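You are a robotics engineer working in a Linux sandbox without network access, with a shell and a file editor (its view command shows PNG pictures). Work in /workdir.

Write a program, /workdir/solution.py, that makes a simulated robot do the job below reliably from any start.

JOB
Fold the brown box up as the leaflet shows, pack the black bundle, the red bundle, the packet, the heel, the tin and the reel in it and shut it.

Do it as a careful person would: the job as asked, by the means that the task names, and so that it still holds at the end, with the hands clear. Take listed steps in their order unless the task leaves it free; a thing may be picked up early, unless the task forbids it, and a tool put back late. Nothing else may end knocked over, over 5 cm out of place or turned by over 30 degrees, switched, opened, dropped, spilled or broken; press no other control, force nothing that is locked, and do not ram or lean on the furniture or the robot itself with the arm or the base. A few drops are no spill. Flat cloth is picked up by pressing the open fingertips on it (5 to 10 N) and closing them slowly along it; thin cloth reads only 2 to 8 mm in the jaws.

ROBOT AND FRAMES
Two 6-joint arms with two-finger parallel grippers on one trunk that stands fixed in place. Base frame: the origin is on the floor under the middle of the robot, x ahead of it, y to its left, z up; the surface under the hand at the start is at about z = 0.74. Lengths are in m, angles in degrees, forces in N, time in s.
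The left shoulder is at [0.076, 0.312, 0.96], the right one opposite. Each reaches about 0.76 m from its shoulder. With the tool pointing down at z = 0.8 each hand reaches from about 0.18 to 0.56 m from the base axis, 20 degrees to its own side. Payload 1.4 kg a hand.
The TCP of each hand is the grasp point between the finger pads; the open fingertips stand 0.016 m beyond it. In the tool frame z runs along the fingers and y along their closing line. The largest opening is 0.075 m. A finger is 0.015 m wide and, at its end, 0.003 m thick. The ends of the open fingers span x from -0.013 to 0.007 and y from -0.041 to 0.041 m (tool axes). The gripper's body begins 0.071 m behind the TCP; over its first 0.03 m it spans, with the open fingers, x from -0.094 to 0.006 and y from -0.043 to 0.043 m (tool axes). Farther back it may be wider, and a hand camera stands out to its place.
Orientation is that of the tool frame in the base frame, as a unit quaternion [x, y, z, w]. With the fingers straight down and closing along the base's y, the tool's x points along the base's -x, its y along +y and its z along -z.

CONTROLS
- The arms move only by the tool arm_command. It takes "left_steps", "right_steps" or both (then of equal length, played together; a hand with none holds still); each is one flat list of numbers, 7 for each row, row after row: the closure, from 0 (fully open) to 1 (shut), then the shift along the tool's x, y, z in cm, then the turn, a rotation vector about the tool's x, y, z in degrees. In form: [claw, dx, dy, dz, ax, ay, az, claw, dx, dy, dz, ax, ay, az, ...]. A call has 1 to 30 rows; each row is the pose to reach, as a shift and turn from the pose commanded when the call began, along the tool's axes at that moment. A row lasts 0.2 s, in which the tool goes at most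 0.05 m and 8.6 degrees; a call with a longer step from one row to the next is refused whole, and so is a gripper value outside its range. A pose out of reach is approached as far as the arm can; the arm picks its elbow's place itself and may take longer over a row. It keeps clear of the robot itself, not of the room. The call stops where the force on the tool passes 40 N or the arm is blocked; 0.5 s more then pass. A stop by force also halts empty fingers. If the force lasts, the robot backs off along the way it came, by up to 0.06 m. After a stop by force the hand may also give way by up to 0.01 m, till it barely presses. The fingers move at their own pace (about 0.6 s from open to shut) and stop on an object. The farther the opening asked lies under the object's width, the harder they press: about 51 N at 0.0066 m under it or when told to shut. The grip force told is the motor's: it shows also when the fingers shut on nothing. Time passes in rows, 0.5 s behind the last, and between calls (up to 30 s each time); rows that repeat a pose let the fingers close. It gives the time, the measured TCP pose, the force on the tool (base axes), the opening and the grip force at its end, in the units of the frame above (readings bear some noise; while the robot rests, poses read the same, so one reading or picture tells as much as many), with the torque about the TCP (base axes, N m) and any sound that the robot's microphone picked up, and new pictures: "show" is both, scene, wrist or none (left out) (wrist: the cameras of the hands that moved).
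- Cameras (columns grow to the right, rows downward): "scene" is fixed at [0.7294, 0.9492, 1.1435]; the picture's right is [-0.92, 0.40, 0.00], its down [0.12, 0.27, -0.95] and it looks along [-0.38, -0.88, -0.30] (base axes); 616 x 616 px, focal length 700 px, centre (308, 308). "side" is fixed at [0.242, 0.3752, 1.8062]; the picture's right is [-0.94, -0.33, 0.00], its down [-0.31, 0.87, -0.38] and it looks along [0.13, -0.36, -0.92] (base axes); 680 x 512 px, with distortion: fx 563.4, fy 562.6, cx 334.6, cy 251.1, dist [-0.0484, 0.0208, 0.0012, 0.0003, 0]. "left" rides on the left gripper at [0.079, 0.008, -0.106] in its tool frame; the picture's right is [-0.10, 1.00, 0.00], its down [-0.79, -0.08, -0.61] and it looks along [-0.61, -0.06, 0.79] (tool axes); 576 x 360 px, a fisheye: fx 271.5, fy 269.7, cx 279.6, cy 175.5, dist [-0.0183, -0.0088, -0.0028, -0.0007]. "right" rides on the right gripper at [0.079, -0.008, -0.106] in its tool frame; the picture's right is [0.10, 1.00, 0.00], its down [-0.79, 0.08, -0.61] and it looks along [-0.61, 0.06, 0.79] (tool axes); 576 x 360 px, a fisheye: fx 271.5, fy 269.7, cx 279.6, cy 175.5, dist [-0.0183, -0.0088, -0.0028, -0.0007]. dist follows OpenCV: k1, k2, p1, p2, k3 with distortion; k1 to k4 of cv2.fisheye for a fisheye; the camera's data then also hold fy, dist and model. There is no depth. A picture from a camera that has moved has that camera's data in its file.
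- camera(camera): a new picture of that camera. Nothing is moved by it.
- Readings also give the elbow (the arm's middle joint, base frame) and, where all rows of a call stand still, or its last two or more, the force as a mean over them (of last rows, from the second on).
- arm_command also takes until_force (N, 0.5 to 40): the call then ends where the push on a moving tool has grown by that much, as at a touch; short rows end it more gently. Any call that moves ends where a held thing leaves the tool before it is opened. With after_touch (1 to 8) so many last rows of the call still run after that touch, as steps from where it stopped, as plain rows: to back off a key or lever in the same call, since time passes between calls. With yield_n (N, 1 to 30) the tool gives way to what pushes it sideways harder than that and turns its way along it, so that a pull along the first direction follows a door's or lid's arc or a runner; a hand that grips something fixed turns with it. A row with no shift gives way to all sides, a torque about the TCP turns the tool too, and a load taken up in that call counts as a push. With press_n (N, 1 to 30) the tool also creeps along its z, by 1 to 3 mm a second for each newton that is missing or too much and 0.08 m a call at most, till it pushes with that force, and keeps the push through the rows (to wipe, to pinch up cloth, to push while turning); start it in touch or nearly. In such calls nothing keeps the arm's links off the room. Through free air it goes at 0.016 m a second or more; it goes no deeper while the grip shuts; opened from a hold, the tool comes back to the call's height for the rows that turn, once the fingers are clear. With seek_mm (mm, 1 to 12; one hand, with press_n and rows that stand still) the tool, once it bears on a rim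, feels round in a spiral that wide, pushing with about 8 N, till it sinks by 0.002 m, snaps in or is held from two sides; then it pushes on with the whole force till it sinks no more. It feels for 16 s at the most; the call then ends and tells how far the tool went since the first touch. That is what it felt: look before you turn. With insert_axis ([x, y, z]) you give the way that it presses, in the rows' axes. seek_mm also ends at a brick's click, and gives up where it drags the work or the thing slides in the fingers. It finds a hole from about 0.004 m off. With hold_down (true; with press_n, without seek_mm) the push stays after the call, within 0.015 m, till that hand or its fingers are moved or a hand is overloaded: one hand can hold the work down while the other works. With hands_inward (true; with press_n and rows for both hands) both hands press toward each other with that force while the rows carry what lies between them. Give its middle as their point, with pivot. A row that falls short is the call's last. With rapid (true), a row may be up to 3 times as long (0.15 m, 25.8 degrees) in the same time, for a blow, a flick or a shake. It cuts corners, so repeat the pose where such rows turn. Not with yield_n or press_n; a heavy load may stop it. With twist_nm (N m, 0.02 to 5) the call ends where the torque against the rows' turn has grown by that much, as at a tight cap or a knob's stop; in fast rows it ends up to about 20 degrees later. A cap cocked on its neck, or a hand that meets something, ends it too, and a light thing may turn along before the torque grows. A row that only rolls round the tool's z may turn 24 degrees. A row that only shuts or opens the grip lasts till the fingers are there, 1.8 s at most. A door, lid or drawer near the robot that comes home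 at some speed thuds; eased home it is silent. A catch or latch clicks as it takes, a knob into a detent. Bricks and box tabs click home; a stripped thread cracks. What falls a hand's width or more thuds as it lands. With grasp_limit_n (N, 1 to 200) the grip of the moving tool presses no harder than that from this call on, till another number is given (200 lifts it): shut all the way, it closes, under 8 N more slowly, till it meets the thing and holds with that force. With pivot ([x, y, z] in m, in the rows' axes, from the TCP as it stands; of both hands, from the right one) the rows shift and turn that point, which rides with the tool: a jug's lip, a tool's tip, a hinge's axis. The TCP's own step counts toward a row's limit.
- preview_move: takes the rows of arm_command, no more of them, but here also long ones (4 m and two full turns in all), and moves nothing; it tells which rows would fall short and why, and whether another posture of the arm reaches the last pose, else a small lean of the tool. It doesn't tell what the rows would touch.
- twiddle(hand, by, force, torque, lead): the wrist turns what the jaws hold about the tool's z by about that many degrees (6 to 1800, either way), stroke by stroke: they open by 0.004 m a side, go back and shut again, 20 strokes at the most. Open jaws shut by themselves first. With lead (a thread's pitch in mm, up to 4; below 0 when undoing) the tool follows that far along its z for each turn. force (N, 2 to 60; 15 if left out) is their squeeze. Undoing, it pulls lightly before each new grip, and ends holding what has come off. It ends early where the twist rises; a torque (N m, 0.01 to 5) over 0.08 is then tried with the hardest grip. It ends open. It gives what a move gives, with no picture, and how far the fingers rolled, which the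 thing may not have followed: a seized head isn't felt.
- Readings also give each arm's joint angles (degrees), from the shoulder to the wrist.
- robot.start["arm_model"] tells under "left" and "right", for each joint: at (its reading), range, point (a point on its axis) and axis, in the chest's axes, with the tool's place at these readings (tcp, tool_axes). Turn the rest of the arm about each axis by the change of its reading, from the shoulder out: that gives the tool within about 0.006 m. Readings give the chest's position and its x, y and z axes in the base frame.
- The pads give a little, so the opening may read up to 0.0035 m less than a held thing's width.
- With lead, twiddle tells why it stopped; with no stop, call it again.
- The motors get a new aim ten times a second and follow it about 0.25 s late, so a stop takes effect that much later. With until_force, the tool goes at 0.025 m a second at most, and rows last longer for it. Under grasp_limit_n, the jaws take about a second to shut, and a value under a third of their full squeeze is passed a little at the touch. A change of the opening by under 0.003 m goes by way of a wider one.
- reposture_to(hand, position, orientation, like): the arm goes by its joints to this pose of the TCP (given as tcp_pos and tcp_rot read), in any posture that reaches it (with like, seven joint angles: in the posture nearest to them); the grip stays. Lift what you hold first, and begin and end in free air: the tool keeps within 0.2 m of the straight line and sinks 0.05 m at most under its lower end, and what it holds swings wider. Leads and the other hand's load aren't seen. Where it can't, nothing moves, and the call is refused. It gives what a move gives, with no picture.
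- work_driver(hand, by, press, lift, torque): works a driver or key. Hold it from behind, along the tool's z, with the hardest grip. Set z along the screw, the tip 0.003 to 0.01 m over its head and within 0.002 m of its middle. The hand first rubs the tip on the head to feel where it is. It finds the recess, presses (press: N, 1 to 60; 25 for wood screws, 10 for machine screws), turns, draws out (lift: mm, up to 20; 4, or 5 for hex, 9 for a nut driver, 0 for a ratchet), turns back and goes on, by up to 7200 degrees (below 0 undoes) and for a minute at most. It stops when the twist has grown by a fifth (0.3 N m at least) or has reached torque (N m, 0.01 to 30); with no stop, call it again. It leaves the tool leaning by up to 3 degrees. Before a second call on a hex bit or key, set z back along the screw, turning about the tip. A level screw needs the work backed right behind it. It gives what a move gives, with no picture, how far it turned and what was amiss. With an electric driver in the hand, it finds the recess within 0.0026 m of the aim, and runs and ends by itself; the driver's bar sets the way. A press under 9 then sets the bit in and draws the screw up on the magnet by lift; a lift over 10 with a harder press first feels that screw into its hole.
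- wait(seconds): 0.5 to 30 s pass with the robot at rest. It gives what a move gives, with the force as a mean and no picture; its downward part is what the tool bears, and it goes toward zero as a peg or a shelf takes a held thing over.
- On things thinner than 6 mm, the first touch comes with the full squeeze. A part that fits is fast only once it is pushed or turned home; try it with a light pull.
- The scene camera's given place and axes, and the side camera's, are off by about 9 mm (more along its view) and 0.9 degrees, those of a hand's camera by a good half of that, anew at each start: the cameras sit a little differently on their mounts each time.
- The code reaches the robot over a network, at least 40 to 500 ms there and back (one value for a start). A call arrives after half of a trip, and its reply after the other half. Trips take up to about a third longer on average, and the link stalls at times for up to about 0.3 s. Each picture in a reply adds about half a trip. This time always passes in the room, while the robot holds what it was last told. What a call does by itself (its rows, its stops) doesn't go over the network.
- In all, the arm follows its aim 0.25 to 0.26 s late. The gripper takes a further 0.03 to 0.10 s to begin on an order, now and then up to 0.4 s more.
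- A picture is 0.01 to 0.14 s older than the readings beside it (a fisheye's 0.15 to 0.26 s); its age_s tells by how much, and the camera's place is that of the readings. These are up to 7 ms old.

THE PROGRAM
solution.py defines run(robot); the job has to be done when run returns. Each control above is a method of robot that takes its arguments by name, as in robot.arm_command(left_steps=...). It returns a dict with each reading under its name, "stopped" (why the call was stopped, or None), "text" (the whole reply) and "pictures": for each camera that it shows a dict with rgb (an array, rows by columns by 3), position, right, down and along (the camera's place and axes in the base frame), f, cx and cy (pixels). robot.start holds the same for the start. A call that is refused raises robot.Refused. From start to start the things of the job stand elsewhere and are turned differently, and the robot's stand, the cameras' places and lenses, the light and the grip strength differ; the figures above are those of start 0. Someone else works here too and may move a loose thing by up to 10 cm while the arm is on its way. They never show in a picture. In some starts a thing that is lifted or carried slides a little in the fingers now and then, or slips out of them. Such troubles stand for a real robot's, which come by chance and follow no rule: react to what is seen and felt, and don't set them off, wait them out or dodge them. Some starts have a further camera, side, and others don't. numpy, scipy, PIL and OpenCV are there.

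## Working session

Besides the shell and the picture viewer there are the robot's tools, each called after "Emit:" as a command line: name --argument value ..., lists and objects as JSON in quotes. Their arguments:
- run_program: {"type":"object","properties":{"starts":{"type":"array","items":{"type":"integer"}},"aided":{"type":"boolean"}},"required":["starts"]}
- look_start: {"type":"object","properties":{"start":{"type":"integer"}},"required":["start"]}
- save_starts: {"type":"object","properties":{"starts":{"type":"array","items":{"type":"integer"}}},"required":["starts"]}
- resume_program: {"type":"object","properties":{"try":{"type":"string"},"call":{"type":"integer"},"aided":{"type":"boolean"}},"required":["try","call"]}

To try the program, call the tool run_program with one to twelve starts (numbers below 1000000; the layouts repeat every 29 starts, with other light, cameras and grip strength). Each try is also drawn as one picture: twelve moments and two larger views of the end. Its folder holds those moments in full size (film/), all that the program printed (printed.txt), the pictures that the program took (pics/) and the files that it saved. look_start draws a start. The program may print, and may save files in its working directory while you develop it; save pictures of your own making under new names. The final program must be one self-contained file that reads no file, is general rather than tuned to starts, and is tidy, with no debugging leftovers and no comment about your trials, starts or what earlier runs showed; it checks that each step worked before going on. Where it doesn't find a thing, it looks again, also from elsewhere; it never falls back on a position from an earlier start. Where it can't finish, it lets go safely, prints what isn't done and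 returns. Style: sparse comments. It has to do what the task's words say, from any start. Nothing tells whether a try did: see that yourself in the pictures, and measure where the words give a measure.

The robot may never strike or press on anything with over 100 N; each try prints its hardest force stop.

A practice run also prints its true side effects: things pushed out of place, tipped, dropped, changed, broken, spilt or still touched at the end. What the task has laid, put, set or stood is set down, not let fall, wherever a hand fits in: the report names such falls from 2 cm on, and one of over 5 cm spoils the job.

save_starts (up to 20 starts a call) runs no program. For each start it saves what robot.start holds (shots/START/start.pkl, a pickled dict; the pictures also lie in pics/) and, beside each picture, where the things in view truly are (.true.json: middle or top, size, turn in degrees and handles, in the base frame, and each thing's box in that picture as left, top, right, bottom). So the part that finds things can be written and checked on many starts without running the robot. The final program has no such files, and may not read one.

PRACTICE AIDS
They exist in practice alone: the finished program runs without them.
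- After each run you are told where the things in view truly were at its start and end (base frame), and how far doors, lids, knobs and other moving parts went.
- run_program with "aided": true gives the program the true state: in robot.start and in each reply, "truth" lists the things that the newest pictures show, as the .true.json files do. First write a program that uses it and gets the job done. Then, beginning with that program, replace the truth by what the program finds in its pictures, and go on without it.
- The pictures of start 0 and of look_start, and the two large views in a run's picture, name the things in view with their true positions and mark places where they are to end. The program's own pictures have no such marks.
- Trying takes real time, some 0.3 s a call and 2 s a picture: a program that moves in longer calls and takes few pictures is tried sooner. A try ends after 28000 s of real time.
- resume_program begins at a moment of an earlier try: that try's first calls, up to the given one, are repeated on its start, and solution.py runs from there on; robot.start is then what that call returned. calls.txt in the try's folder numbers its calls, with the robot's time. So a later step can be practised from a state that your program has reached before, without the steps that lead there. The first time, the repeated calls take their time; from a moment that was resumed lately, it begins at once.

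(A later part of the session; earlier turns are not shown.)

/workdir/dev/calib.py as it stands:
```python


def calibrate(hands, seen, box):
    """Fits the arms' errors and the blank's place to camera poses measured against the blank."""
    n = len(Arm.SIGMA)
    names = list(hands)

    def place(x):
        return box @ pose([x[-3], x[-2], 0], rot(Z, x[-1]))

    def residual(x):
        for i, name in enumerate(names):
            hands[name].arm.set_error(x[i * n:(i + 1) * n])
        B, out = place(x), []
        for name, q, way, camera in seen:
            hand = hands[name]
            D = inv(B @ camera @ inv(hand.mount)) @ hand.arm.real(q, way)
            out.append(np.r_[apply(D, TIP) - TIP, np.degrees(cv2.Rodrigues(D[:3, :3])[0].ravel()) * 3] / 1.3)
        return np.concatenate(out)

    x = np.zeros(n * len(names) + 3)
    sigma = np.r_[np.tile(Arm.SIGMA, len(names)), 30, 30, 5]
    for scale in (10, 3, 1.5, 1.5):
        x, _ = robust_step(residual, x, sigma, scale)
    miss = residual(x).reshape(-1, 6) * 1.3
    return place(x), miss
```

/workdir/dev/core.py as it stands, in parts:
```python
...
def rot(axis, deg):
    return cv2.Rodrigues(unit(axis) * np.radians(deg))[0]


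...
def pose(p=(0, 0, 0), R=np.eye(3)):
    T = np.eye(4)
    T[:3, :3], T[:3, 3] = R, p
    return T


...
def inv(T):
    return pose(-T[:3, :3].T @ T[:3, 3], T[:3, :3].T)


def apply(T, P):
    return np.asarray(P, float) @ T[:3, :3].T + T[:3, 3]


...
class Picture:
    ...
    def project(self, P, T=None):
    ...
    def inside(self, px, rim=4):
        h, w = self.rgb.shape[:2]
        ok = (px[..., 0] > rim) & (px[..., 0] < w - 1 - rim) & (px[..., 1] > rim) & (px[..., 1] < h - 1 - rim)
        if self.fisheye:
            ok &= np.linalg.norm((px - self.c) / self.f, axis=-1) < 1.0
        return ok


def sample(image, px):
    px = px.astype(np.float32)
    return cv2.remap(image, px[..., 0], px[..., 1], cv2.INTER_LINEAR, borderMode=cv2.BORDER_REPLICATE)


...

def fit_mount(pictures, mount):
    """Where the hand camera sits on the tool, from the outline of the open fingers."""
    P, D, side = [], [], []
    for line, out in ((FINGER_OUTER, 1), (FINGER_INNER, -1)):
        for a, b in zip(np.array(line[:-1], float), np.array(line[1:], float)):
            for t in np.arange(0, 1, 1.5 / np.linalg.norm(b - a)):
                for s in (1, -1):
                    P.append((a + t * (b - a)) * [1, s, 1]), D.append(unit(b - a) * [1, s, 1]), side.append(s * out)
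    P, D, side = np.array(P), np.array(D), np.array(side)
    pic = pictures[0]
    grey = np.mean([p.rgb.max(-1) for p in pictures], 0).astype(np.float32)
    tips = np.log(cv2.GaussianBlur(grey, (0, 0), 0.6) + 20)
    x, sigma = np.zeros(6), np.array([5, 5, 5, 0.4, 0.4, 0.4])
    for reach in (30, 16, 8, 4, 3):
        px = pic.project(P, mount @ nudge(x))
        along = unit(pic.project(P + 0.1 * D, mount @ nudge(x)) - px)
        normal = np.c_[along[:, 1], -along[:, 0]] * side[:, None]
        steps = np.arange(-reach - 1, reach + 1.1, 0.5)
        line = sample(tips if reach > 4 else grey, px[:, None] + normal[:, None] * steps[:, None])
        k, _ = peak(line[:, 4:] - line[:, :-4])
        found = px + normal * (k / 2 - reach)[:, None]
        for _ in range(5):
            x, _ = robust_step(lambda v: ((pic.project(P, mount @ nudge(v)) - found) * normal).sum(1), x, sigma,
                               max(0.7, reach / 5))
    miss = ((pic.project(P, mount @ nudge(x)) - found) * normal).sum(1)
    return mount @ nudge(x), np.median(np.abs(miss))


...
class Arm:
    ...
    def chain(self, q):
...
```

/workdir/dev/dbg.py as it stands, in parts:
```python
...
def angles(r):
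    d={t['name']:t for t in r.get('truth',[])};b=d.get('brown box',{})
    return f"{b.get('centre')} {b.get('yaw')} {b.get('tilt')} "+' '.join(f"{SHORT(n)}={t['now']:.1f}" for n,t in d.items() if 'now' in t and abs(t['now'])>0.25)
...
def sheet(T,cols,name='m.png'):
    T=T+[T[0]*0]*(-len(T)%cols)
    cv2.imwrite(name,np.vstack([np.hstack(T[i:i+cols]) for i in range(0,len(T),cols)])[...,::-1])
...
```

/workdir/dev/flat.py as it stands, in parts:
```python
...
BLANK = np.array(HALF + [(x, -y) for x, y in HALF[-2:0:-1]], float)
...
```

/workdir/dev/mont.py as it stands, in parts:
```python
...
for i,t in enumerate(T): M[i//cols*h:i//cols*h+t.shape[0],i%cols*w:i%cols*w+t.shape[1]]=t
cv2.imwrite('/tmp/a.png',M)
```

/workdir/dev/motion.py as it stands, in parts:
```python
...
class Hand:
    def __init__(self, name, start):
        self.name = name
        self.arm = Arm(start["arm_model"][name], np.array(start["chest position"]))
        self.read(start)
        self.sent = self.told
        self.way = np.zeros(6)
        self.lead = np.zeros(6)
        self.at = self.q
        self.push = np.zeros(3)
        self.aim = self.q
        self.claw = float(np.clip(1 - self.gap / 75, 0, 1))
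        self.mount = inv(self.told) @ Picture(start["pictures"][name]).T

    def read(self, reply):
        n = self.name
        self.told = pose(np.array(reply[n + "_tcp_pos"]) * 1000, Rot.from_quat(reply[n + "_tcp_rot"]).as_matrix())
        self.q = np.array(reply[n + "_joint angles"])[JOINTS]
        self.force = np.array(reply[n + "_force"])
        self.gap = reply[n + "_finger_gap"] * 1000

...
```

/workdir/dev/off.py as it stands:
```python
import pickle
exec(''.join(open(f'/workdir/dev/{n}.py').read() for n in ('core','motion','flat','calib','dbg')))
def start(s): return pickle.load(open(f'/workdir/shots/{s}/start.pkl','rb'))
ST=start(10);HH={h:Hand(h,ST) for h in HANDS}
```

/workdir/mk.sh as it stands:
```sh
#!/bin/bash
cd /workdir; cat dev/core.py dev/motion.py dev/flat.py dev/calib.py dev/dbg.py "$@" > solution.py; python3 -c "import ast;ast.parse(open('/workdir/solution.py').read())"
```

Emit:
run_program --starts '[10]' --aided true

```text
start 10: the program ran to its end; ended at 48 s after 33 calls; force stops 0; side effects: fb box is still touched; picture: runs/020_start10/film.png
truly, at the start (base frame, m): brown box middle [0.392, 0.04, 0.741], turned -90.0 degrees; black bundle middle [0.257, 0.29, 0.75], turned 21.0 degrees; brown box inside top [0.393, 0.04, 0.743], turned -90.0 degrees; red bundle middle [0.434, -0.251, 0.75], turned -116.0 degrees; packet middle [0.478, 0.25, 0.751], turned 163.0 degrees; heel middle [0.68, -0.226, 0.751], turned 73.0 degrees; tin middle [0.585, -0.205, 0.75], turned -2.0 degrees; reel middle [0.565, 0.24, 0.755], turned 147.0 degrees; yellow duster middle [0.373, -0.577, 0.74]; pink sock middle [0.64, -0.682, 0.743]; brown box left front ear middle [0.287, 0.172, 0.741], turned to -0.0 degrees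 (shut 90.0, open 0.0); brown box left side middle [0.392, 0.171, 0.741], turned to 0.0 degrees (shut 90.0, open 0.0)
truly, at the end (base frame, m): brown box middle [0.392, 0.043, 0.741], turned -90.0 degrees; black bundle middle [0.257, 0.29, 0.75], turned 21.0 degrees; brown box inside top [0.394, 0.043, 0.743], turned -90.0 degrees; red bundle middle [0.434, -0.251, 0.75], turned -116.0 degrees; packet middle [0.478, 0.25, 0.751], turned 163.0 degrees; heel middle [0.68, -0.226, 0.751], turned 73.0 degrees; tin middle [0.585, -0.205, 0.75], turned -2.0 degrees; reel middle [0.565, 0.24, 0.755], turned 147.0 degrees; brown box left back ear middle [0.496, 0.173, 0.747], turned to 1.1 degrees (shut 90.0, open 0.0); brown box back wall middle [0.496, 0.043, 0.742], turned to 0.2 degrees (shut 90.0, open 0.0); brown box right side middle [0.392, -0.088, 0.742], turned to 0.1 degrees (shut 90.0, open 0.0); brown box left side middle [0.392, 0.174, 0.746], turned to 11.0 degrees (shut 90.0, open 0.0); brown box right back ear middle [0.495, -0.088, 0.742], turned to 0.1 degrees (shut 90.0, open 0.0); brown box left lid wing middle [0.598, 0.163, 0.742], turned to 0.0 degrees (shut 90.0, open 0.0); brown box front wall middle [0.288, 0.043, 0.742], turned to -0.0 degrees (shut 90.0, open 0.0); brown box right front ear middle [0.287, -0.088, 0.742], turned to 0.0 degrees (shut 90.0, open 0.0)
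truly, parts that move: brown box left front ear turns from 90 (shut) to 0 (open) degrees: -0 at the start, -0 to -0 on the way, 0 at the end; brown box left side turns from 90 (shut) to 0 (open) degrees: 0 at the start, 0 to 28.7 on the way, 11 at the end; brown box left back ear turns from 90 (shut) to 0 (open) degrees: 0 at the start, 0 to 1.1 on the way, 1.1 at the end; brown box left lid wing turns from 90 (shut) to 0 (open) degrees: 0 at the start, 0 to 0 on the way, 0 at the end; brown box back wall turns from 90 (shut) to 0 (open) degrees: -0 at the start, -0 to 0.2 on the way, 0.2 at the end; brown box lid turns from 90 (shut) to 0 (open) degrees: 0 at the start, -0.1 to 0 on the way, -0.1 at the end; brown box front wall turns from 90 (shut) to 0 (open) degrees: -0 at the start, -0 to -0 on the way, -0 at the end; brown box lid flap turns from 90 (shut) to 0 (open) degrees: 0 at the start, 0 to 0 on the way, 0 at the end
 look [ 94.5 136.6  11.4] [ 0.4 -0.5  1.4] 1.171909574012659
 look [ 93.3 136.6   3.6] [-0.2 -0.5 -0.5] 1.1817871125304151
 look [ 92.6 134.1   6. ] [-0.5 -0.1  0.1] -1.2902101684127274
 down [ 94.2 110.2  -1.5] [ 94.1 162.2  -1.3] [ 0.2 -0.5  0.1] [ 0.7  0.9 12.5]
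 shut 42.3 [ 94.3 110.2  -1.3] [ 94.1 154.2  -1.4] [-0.  -0.4  0.2] [1.3 0.2 7.4]
    right tip [ 28.8 -33.   -8.6] goal [ 30.7 -28.6  -1.7] F [-1.1 -3.5 28. ] dq [-0.3  0.9 -0.3  0.6  0.1  0.1] gap 0.0
#18  [0.392, 0.043, 0.741] -90.0 0 
0 [-0.1 -0.2 -0.2] [ 95.3 131.9  -0. ] [-0.7 -0.2 -0.4] [ 15.   0. -11.] 42.3 [0.392, 0.043, 0.741] -90.0 0 
10 [ 8.9 -0.5 -0.4] [ 98.  130.3   3.2] [-2.4  1.9 -0.3] [-14.   2. -13.] 42.3 [0.392, 0.043, 0.741] -90.0 0 Lside=9.3
20 [18.5 -0.3 -0.4] [ 98.1 129.2   7.5] [-2.7  1.  -1.5] [-21.   2. -21.] 42.3 [0.392, 0.043, 0.741] -90.0 0 Lside=18.9
30 [28.1 -0.4 -0.3] [ 98.6 126.7  11. ] [-2.7  3.1 -1.2] [-25.   7. -19.] 42.3 [0.392, 0.043, 0.741] -90.0 0 Lbear=0.5 Lside=28.7
27 [27.1 -0.4  1. ] [ 96.3 131.1  11.2] [ 3.5 -1.6  0.1] [-12.  -8.  24.] 42.3 [0.392, 0.043, 0.741] -90.0 0 Lbear=0.5 Lside=26.4
24 [24.2 -0.4  1.2] [ 96.  132.1   9.7] [ 3.7 -1.4 -0.3] [-13.  -9.  21.] 42.3 [0.392, 0.043, 0.741] -90.0 0 Lbear=0.5 Lside=23.5
21 [21.2 -0.5  1.1] [ 96.1 131.9   8.8] [ 2.  -0.9  0.2] [-8. -8. 29.] 42.3 [0.392, 0.043, 0.741] -90.0 0 Lbear=0.5 Lside=20.5
18 [18.4 -0.3  1.2] [ 96.7 133.    7.1] [ 2.7 -0.2  0.2] [-4. -1. 24.] 42.3 [0.392, 0.043, 0.741] -90.0 0 Lside=17.7
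15 [15.5 -0.1  1.2] [ 96.4 132.6   5.8] [ 2.7 -1.4  1.1] [-6. -3. 25.] 42.3 [0.392, 0.043, 0.741] -90.0 0 Lside=14.9
12 [12.6 -0.1  1.2] [ 95.9 132.8   4.8] [ 3.7 -0.4 -0.2] [ 1. -6. 27.] 42.3 [0.392, 0.043, 0.741] -90.0 0 Lside=12.0
#31  [0.392, 0.043, 0.741] -90.0 0 Lbear=1 Lside=11
#32  [0.392, 0.043, 0.741] -90.0 0 Lbear=1 Lside=11
```

```bash
cd /workdir
cat >> dev/off.py <<'E'
import json,glob
def things(s):
    d={}
    for f in glob.glob(f'/workdir/shots/{s}/pics/*.true.json'):
        for t in json.load(open(f))['things']: d[t['name']]=t
    return d
ITEMS=['black bundle','red bundle','packet','heel','tin','reel']
def box_of(d): b=d['brown box'];return pose([b['centre'][0]*1000,b['centre'][1]*1000,740],rot(Z,b['yaw']+90))
E
cat > /tmp/t.py <<'E'
exec(open('/workdir/dev/off.py').read())
W=260;sc=0.33;M=np.full((5*280,6*W,3),255,np.uint8)
for s in range(29):
    d=things(s);B=box_of(d);ox,oy=s%6*W,s//6*280
    f=lambda P:np.int32(np.c_[ox+W/2-np.asarray(P)[:,1]*sc,oy+290-np.asarray(P)[:,0]*sc])
    P=np.c_[BLANK,0*BLANK[:,0]]
    cv2.polylines(M,[f(apply(pose([370,0,0]),P))],True,(220,220,220));cv2.fillPoly(M,[f(apply(B,P))],(110,160,200))
    cv2.polylines(M,[f(apply(B,[[79,106,0],[79,-106,0],[-79,-106,0],[-79,106,0]]))],True,(0,0,0))
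    row=[]
    for n,c in zip(ITEMS,[(0,0,0),(0,0,200),(0,140,0),(0,100,220),(0,220,220),(220,80,0)]):
        if n not in d: print(s,'no',n);continue
        t=d[n];T=pose(np.array(t['centre'])*1000,rot(Z,t['yaw']));a,b=np.array(t['size'][:2])*500
        C=apply(T,[[a,b,0],[a,-b,0],[-a,-b,0],[-a,b,0]]);cv2.fillPoly(M,[f(C)],c)
        Cb=apply(inv(B),C);row.append(min(-cv2.pointPolygonTest(BLANK.astype(np.float32),tuple(map(float,p[:2])),True) for p in Cb))
    for y in (300,-300): cv2.circle(M,tuple(map(int,f([[60,y,0]])[0])),5,(0,0,0),-1);cv2.circle(M,tuple(map(int,f([[60,y,0]])[0])),int(490*sc),(200,200,255),1) if 0 else 0
    cv2.putText(M,f"{s}: {B[0,3]:.0f},{B[1,3]:.0f},{d['brown box']['yaw']+90:.0f}",(ox+40,oy+270),0,0.5,(0,0,0))
    print(s,np.round(row), start(s)['chest position'], np.array(start(s)['chest axes'])[0])
cv2.imwrite('/tmp/a.png',M)
E
python3 /tmp/t.py
```

```text
0 [ 45.  90.  72.  25.  64. 144.] [-0.0, -0.0001, 0.96] [1. 0. 0.]
1 [34. 40. 59. 47. 43. 58.] [0.0, -0.0, 0.96] [1. 0. 0.]
2 [ 65.  30.  13. 118.  99.  33.] [-0.0, -0.0001, 0.9599] [1. 0. 0.]
3 [ 48.  34. 118.  23.  96.  94.] [-0.0001, -0.0, 0.9599] [1. 0. 0.]
4 [124. 118.  36.  63.  39.  63.] [-0.0001, 0.0, 0.96] [1. 0. 0.]
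5 [ 44. 111.  85.  16.  42.  54.] [0.0001, 0.0, 0.9599] [1. 0. 0.]
6 [ 29.  66. 133.  38.  38.  78.] [-0.0001, -0.0001, 0.9601] [1. 0. 0.]
7 [28. 80. 34. 59. 29. 70.] [0.0001, -0.0, 0.9599] [1. 0. 0.]
8 [ 16.  37.  99.  27. 109.  32.] [-0.0, -0.0002, 0.9599] [1. 0. 0.]
9 [19. 70. 71. 33. 64. 37.] [-0.0, -0.0001, 0.96] [1. 0. 0.]
10 [44. 96. 29. 92. 77. 32.] [0.0, -0.0001, 0.9599] [1. 0. 0.]
11 [17. 18. 17. 33. 55. 92.] [-0.0, -0.0001, 0.96] [1. 0. 0.]
12 [ 88. 109.  15.  49.  48.  36.] [0.0, -0.0001, 0.9599] [1. 0. 0.]
13 [ 1. 59. 90. 21. 24. 28.] [0.0, 0.0, 0.96] [1. 0. 0.]
14 [ 22. 114.  13.  40.  86.  31.] [-0.0001, 0.0002, 0.96] [1. 0. 0.]
15 [ 30.  62.   2. 196.  94. 104.] [0.0001, 0.0002, 0.96] [1. 0. 0.]
16 [29. 94. 95. 80. 36. 93.] [0.0, -0.0002, 0.96] [1. 0. 0.]
17 [ 52.  97.  64.   3. 111.  68.] [-0.0, -0.0, 0.96] [1. 0. 0.]
18 [ 36.  33.  24.  26.  36. 108.] [-0.0, -0.0, 0.9599] [1. 0. 0.]
19 [74. 31. 20. 52. 98. 93.] [0.0, 0.0, 0.96] [1. 0. 0.]
20 [ 62. 126.  11.  31.  48.  84.] [0.0001, -0.0001, 0.9598] [1. 0. 0.]
21 [30. 78. 64. 31. 53. 31.] [-0.0, -0.0002, 0.9601] [1. 0. 0.]
22 [ 3. 43. 47. 88. 72. 53.] [-0.0002, 0.0001, 0.96] [1. 0. 0.]
23 [ 45.  28.   6. 103.  66.  25.] [0.0001, 0.0002, 0.9601] [1. 0. 0.]
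24 [38. 22. 26. 58. 74. 34.] [-0.0001, -0.0001, 0.96] [1. 0. 0.]
25 [39. 50. 47. 43. 89. 67.] [-0.0001, -0.0001, 0.96] [1. 0. 0.]
26 [ 35. 106. 101.  27.   8.  38.] [-0.0001, -0.0, 0.9599] [1. 0. 0.]
27 [ 44.  41.  35.  33.  37. 106.] [0.0001, -0.0, 0.96] [1. 0. 0.]
28 [ 25.  78.  19.  57.  53. 100.] [-0.0, 0.0, 0.9601] [1. 0. 0.]
```

View /tmp/a.png

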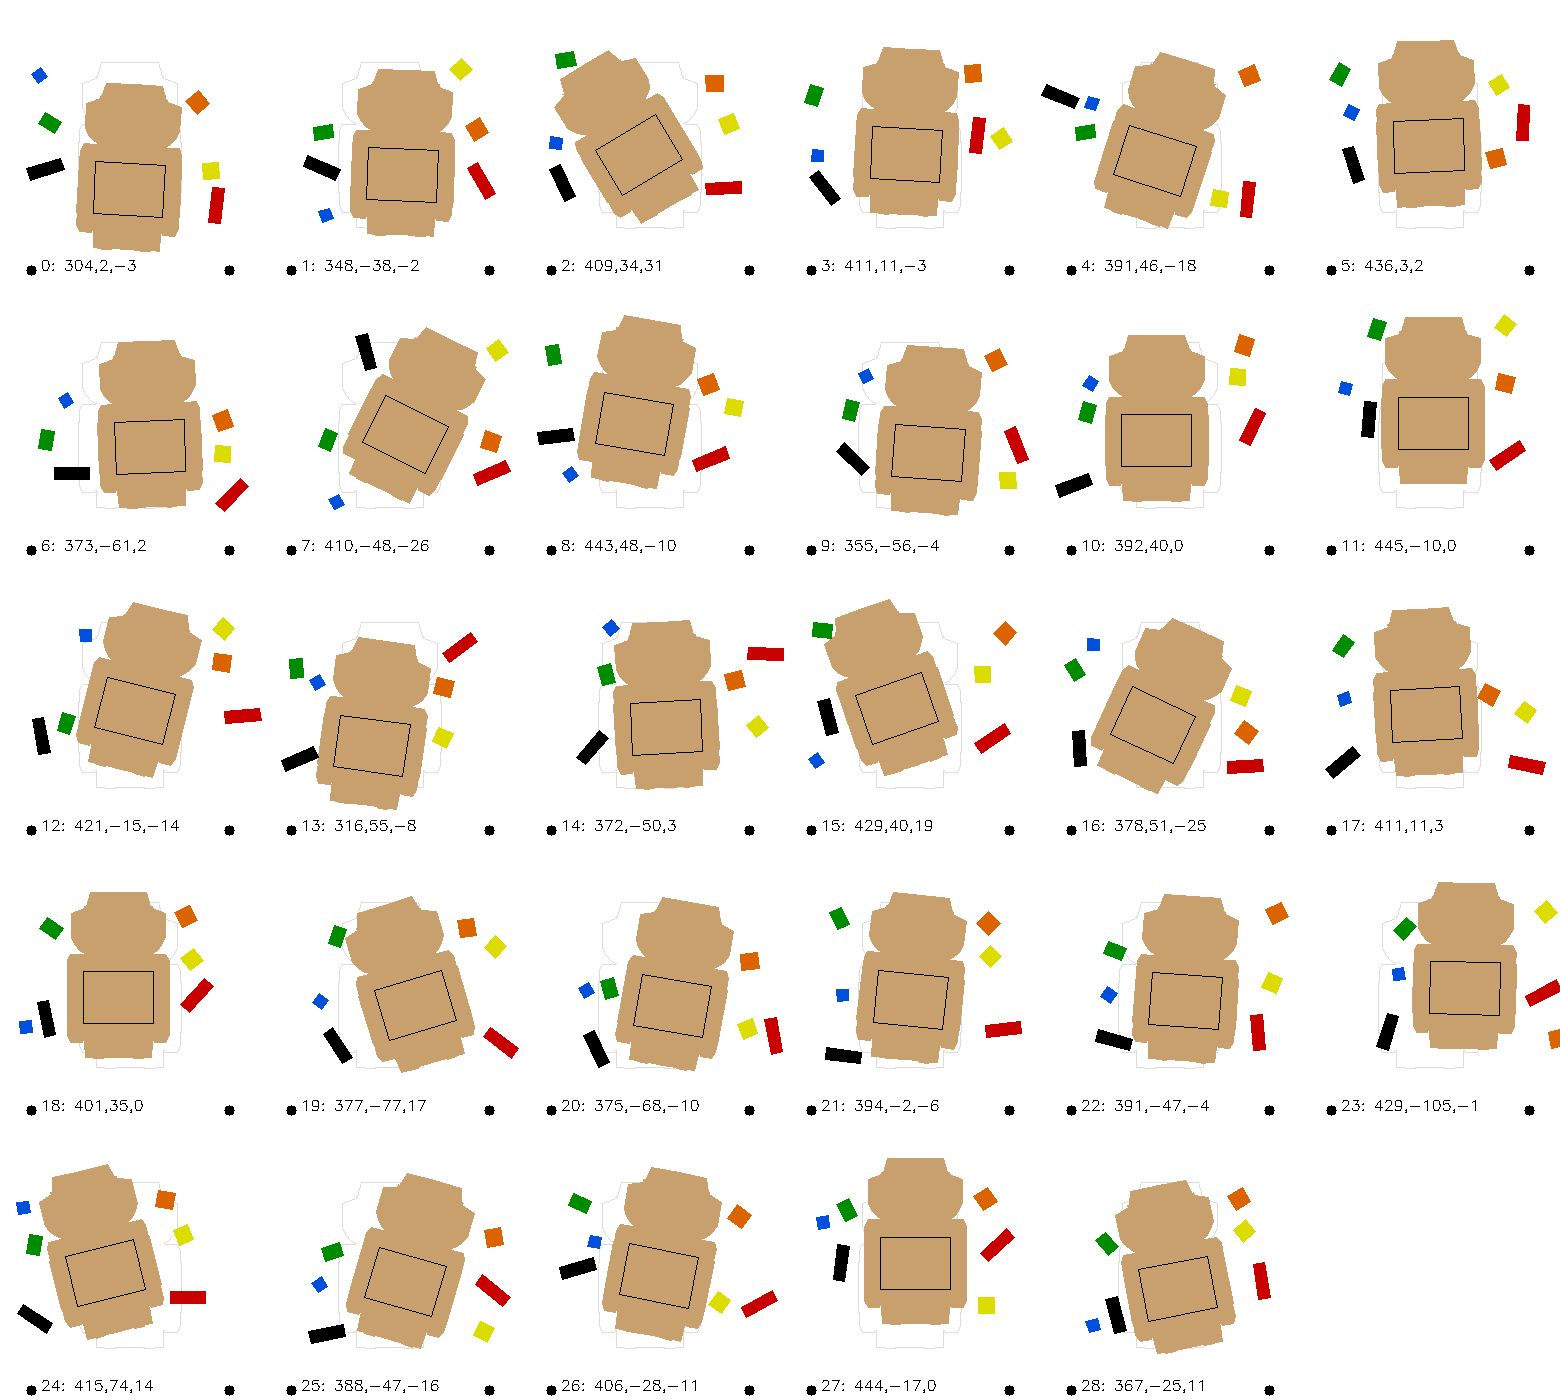

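```bash
cd /workdir
cat > /tmp/t.py <<'E'
exec(open('/workdir/dev/off.py').read())
for s in range(29):
    d=things(s);S=start(s)
    print(s,d['brown box']['foot_top_z'],[ (n,d[n]['size']) for n in ITEMS] if s<2 else '',S['left_tcp_pos'],S['right_tcp_pos'],[ (n,t['centre']) for n,t in d.items() if 'leaf' in n or 'instr' in n], [n for n in d if 'brown' not in n and n not in ITEMS])
E
python3 /tmp/t.py | cut -c1-330; cat > /tmp/t2.py <<'E'
exec(open('/workdir/dev/off.py').read())
T=[]
xs=np.arange(950,0,-3.);ys=np.arange(560,-560,-3.)
G=np.stack([np.repeat(xs[:,None],len(ys),1),np.repeat(ys[None],len(xs),0),np.full((len(xs),len(ys)),740.)],-1)
for s in (0,2,7,13,15,16,19,23,24,27,8,12):
    p=Picture(start(s)['pictures']['side']);px=p.project(G);im=sample(p.rgb,px)*p.inside(px)[...,None];im=im.astype(np.uint8)
    for x in range(100,950,100): cv2.line(im,(0,int((950-x)/3)),(8,int((950-x)/3)),(255,0,0))
    cv2.putText(im,str(s),(10,20),0,.6,(255,255,0));T.append(im)
sheet(T,4,'/tmp/a.png')
E
python3 /tmp/t2.py
```

```text
0 [0.74, 0.743] [('black bundle', [0.036, 0.107, 0.02]), ('red bundle', [0.036, 0.107, 0.02]), ('packet', [0.058, 0.04, 0.022]), ('heel', [0.05, 0.052, 0.022]), ('tin', [0.048, 0.048, 0.02]), ('reel', [0.035, 0.035, 0.03])] [0.3192, 0.5271, 0.9517] [0.2953, -0.1529, 1.0224] [] []
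1 [0.74, 0.743] [('black bundle', [0.036, 0.107, 0.02]), ('red bundle', [0.036, 0.107, 0.02]), ('packet', [0.058, 0.04, 0.022]), ('heel', [0.05, 0.052, 0.022]), ('tin', [0.048, 0.048, 0.02]), ('reel', [0.035, 0.035, 0.03])] [0.3072, 0.131, 0.9509] [0.3466, -0.1861, 0.9502] [] []
2 [0.74, 0.743]  [0.3728, 0.2067, 0.9498] [0.2721, -0.4508, 0.993] [] ['yellow duster']
3 [0.74, 0.743]  [0.2551, 0.4729, 1.0131] [0.3348, -0.5115, 0.9508] [] ['yellow duster', 'pink sock']
4 [0.74, 0.743]  [0.3066, 0.5473, 0.9513] [0.3093, -0.1201, 0.9506] [] []
5 [0.74, 0.743]  [0.3226, 0.5288, 0.952] [0.2662, -0.4625, 1.0076] [] ['yellow duster', 'grey heel lift', 'orange heel lift']
6 [0.74, 0.743]  [0.3119, 0.1133, 0.9506] [0.2416, -0.4867, 1.0201] [] ['yellow duster']
7 [0.74, 0.743]  [0.267, 0.0578, 0.9504] [0.3369, -0.2047, 0.9499] [] []
8 [0.74, 0.743]  [0.3066, 0.5441, 0.9523] [0.3202, -0.0842, 0.9506] [] []
9 [0.74, 0.743]  [0.2865, 0.4314, 1.0088] [0.2943, -0.1562, 0.9944] [] []
10 [0.74, 0.743]  [0.2554, 0.475, 1.0188] [0.3366, -0.5097, 0.9502] [] ['yellow duster', 'pink sock']
11 [0.74, 0.743]  [0.2646, 0.4562, 1.0105] [0.261, -0.47, 0.9947] [] ['yellow duster']
12 [0.74, 0.743]  [0.2759, 0.4457, 1.0043] [0.2479, -0.4782, 0.9926] [] ['yellow duster']
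13 [0.74, 0.743]  [0.2403, 0.4804, 1.0139] [0.349, -0.4935, 0.9521] [] ['yellow duster', 'pink sock']
14 [0.74, 0.743]  [0.2865, 0.4296, 0.9926] [0.235, -0.4945, 0.9939] [] ['yellow duster', 'grey heel lift']
15 [0.74, 0.743]  [0.3157, 0.5318, 0.9512] [0.3344, -0.5169, 0.9527] [] ['yellow duster', 'pink sock', 'grey heel lift']
16 [0.74, 0.743]  [0.3078, 0.131, 0.9753] [0.2663, -0.0743, 1.0108] [] []
17 [0.74, 0.743]  [0.2604, 0.4665, 0.9712] [0.3142, -0.1097, 0.9787] [] []
18 [0.74, 0.743]  [0.2457, 0.4784, 0.9684] [0.2719, -0.4426, 1.0071] [] ['yellow duster']
19 [0.74, 0.743]  [0.2677, 0.0541, 0.951] [0.3209, -0.2303, 0.9879] [] []
20 [0.74, 0.743]  [0.2656, 0.0505, 0.9759] [0.3283, -0.2177, 0.9495] [] []
21 [0.74, 0.743]  [0.3339, 0.5117, 0.9515] [0.2854, -0.1722, 0.9898] [] ['grey heel lift']
22 [0.74, 0.743]  [0.3201, 0.0852, 0.9512] [0.24, -0.489, 0.997] [] ['yellow duster']
23 [0.74, 0.743]  [0.3744, 0.4449, 0.9521] [0.3584, -0.3324, 0.9499] [] []
24 [0.74, 0.743]  [0.3656, 0.2069, 0.9721] [0.2854, -0.4289, 0.9473] [] ['yellow duster']
25 [0.74, 0.743]  [0.326, 0.0715, 0.9513] [0.3368, -0.2041, 0.9774] [] []
26 [0.74, 0.743]  [0.3615, 0.1575, 0.9504] [0.3599, -0.1587, 0.9501] [] []
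27 [0.74, 0.743]  [0.2647, 0.4566, 0.9746] [0.3404, -0.1978, 0.9496] [] []
28 [0.74, 0.743]  [0.3552, 0.1711, 0.9499] [0.3137, -0.5376, 0.9518] [] ['yellow duster']
```

View /tmp/a.png

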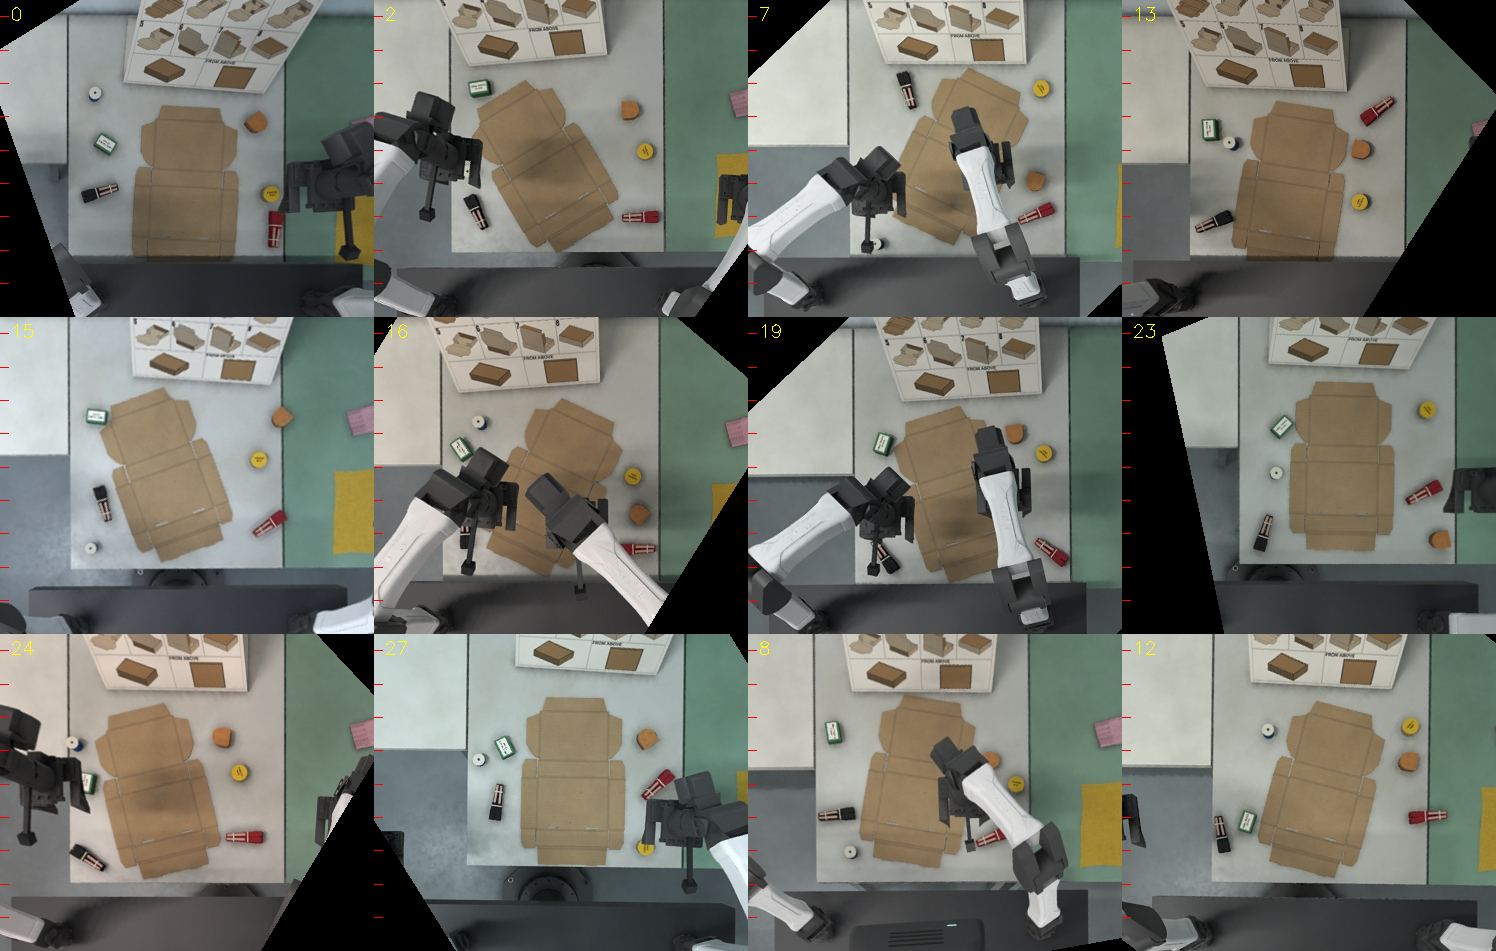

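```bash
cd /workdir; cat > /tmp/t2.py <<'E'
exec(open('/workdir/dev/off.py').read())
def wire(im,p,lo,hi,c=(255,0,0)):
    import itertools
    V=np.array(list(itertools.product(*zip(lo,hi))),float)
    for a in V:
        for b in V:
            if (a!=b).sum()==1:
                P=a+np.linspace(0,1,40)[:,None]*(b-a);px=p.project(P)
                for u in px[p.inside(px)]: cv2.circle(im,tuple(map(int,u)),1,c,-1)
T=[]
for s,c in ((0,'scene'),(15,'scene'),(23,'scene'),(27,'scene'),(15,'side'),(2,'side')):
    p=Picture(start(s)['pictures'][c]);im=(255*(p.rgb/255)**0.6).astype(np.uint8);wire(im,p,(-20,-400,790),(130,400,865))
    M=np.zeros((616,680,3),np.uint8);M[:im.shape[0],:im.shape[1]]=im[:616,:680];T.append(cv2.resize(M,None,fx=.8,fy=.8))
sheet(T,3,'/tmp/a.png')
E
python3 /tmp/t2.py
```

```text
(no output)
```

View /tmp/a.png

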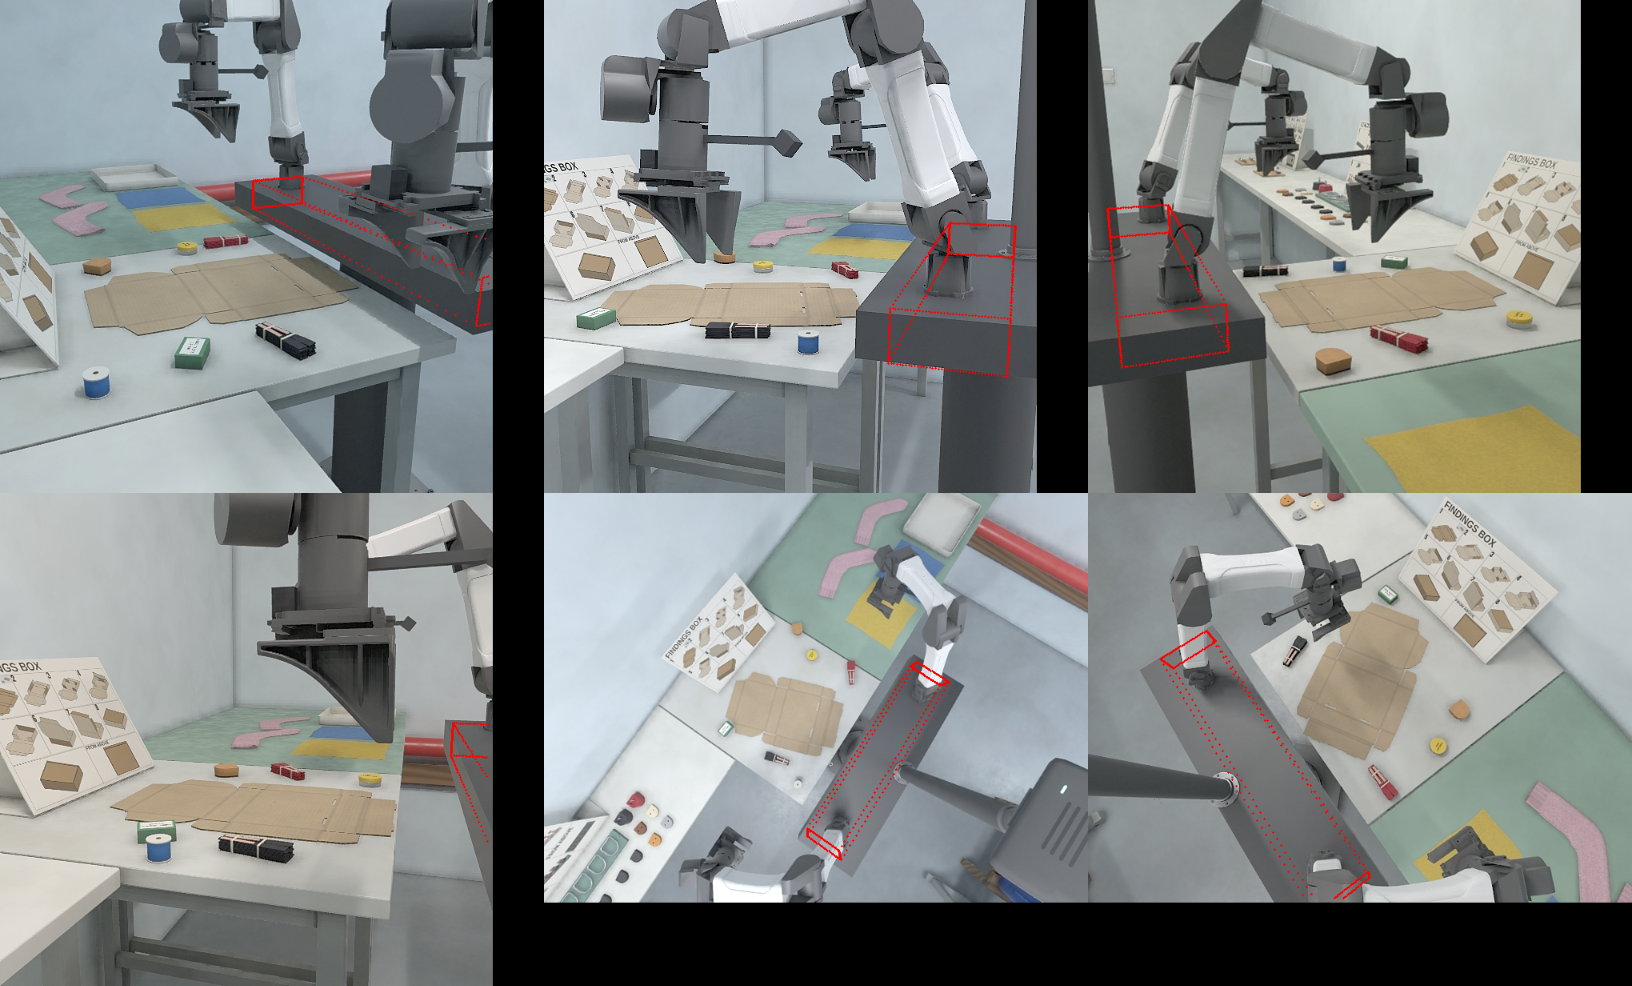

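```bash
cd /workdir
cat > dev/box.py <<'E'


# ---- the box as hinged panels: parent, a point of the crease, its axis, outline on the blank

def mirrored(half):
    return half + [(x, -y) for x, y in half[::-1]]


PANELS = {
    "bottom": (None, None, None, mirrored([(-79, 106.5), (79, 106.5)])),
    "front": ("bottom", (-79, 0), Y, mirrored([(-128.2, 107), (-79, 107)])),
    "top": ("front", (-128.2, 0), Y, mirrored([(-134.8, 103), (-128.2, 103)])),
    "inner": ("top", (-134.8, 0), Y, mirrored([(-181.4, 100.4), (-134.8, 103)])),
    "back": ("bottom", (79, 0), -Y, mirrored([(79, 106.5), (128.3, 106.5)])),
    "lid": ("back", (128.3, 0), -Y, mirrored([(128.3, 102.1), (277, 102.1)])),
    "flap": ("lid", (277, 0), -Y, mirrored([(277, 97.8), (318.7, 85.3)])),
}
for _name, _s in (("left", 1), ("right", -1)):
    for _part, _parent, _at, _axis, _outline in (
            ("side", "bottom", (0, 106.5), _s * X, [(-76, 106.5), (-76, 155.7), (76, 155.7), (76, 106.5)]),
            ("front ear", _name + " side", (-75.7, 0), Y,
             [(-134.7, 109.3), (-134.7, 144), (-114, 153.7), (-76, 153.7), (-76, 109.3)]),
            ("back ear", _name + " side", (75.7, 0), -Y,
             [(76, 109.7), (76, 153.8), (112, 153.8), (131.9, 144), (131.9, 109.7)]),
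            ("wing", "lid", (0, 102.1), _s * X,
             [(134, 102.1), (142, 117), (158, 131.4), (181, 143.5), (255.5, 143.5), (270, 102.1)])):
        PANELS[f"{_name} {_part}"] = (_parent, (_at[0], _s * _at[1]), _axis, [(x, _s * y) for x, y in _outline][::_s])
MID = 1.5                                               # half the card's thickness


def about(point, axis, deg):
    R = rot(axis, deg)
    return pose(point - R @ point, R)


def frames(angles):
    """For each panel, the motion from its place on the flat blank to its place at these fold angles."""
    out = {"bottom": np.eye(4)}
    for name, (parent, at, axis, _) in PANELS.items():
        if parent:
            out[name] = out[parent] @ about(np.array([*at, MID]), axis, angles.get(name, 0.0))
    return out
E
sed -i '/^def about/d' dev/dbg.py
sed -i "s/('core','motion','flat','calib','dbg')/('core','motion','flat','box','calib','dbg')/" dev/off.py
sed -i 's#dev/flat.py dev/calib.py#dev/flat.py dev/box.py dev/calib.py#' mk.sh
cat > /tmp/t2.py <<'E'
exec(open('/workdir/dev/off.py').read())
T=[]
for s,h in ((27,'left'),(15,'left'),(23,'right'),(0,'left')):
    S=start(s);p=Picture(S['pictures']['scene']);H=Hand(h,S);im=(255*(p.rgb/255)**0.5).astype(np.uint8)
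    xs=np.arange(130,-180,-.7);zs=np.arange(-300,30,.7)
    G=np.stack([np.repeat(xs[None],len(zs),0),np.zeros((len(zs),len(xs))),np.repeat(zs[:,None],len(xs),1)],-1)
    px=p.project(apply(H.told,G));v=(sample(im,px)*p.inside(px)[...,None]).astype(np.uint8)
    for x in range(-150,130,50): cv2.line(v,(int((130-x)/.7),0),(int((130-x)/.7),500),(255,0,0) if x else (0,255,0))
    for z in range(-250,30,50): cv2.line(v,(0,int((z+300)/.7)),(500,int((z+300)/.7)),(255,0,0) if z else (0,255,0))
    T.append(v);print(H.q,apply(inv(H.told),p.T[:3,3]),apply(inv(H.told),H.arm.chain(H.q)[1]))
sheet(T,4,'/tmp/a.png')
E
python3 /tmp/t2.py
```

```text
[-31.9   5.6 100.2  75.1  90.6 -31.2] [ 19.1 468.3 -57.2] [[ 205.3 -154.3   59.3]
 [ 189.  -143.8   18.1]
 [ 172.2 -130.  -245.1]
 [ -43.5    0.7 -240.1]
 [ -77.7   20.5 -166.1]
 [ -44.    -0.1 -130.8]]
[-37.6  23.4  82.8  73.3  90.4 -36.8] [ 321.   726.5 -145.8] [[ 259.4 -227.8   28.3]
 [ 243.1 -215.4  -12.4]
 [ 158.1 -149.9 -253.6]
 [ -43.9    0.5 -240.2]
 [ -75.9   23.6 -166.1]
 [ -44.1   -0.  -130.9]]
[-5.6 15.8 93.3 70.7 89.4 -6.4] [ 388.6 -895.6 -235.8] [[ 297.9   37.1   29.9]
 [ 277.8   35.2  -11. ]
 [ 205.4   29.6 -264.8]
 [ -44.1    0.9 -240.6]
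 [ -83.3   -4.4 -166.5]
 [ -44.     0.1 -131.3]]
[-36.6  23.5  82.6  73.5  90.5 -35.9] [-416.5  418.6 -185.9] [[ 262.4 -223.9   29.4]
 [ 246.1 -211.8  -11.4]
 [ 160.2 -147.3 -252.5]
 [ -44.2    0.1 -240. ]
 [ -76.5   22.6 -166. ]
 [ -44.4   -0.5 -130.7]]
```

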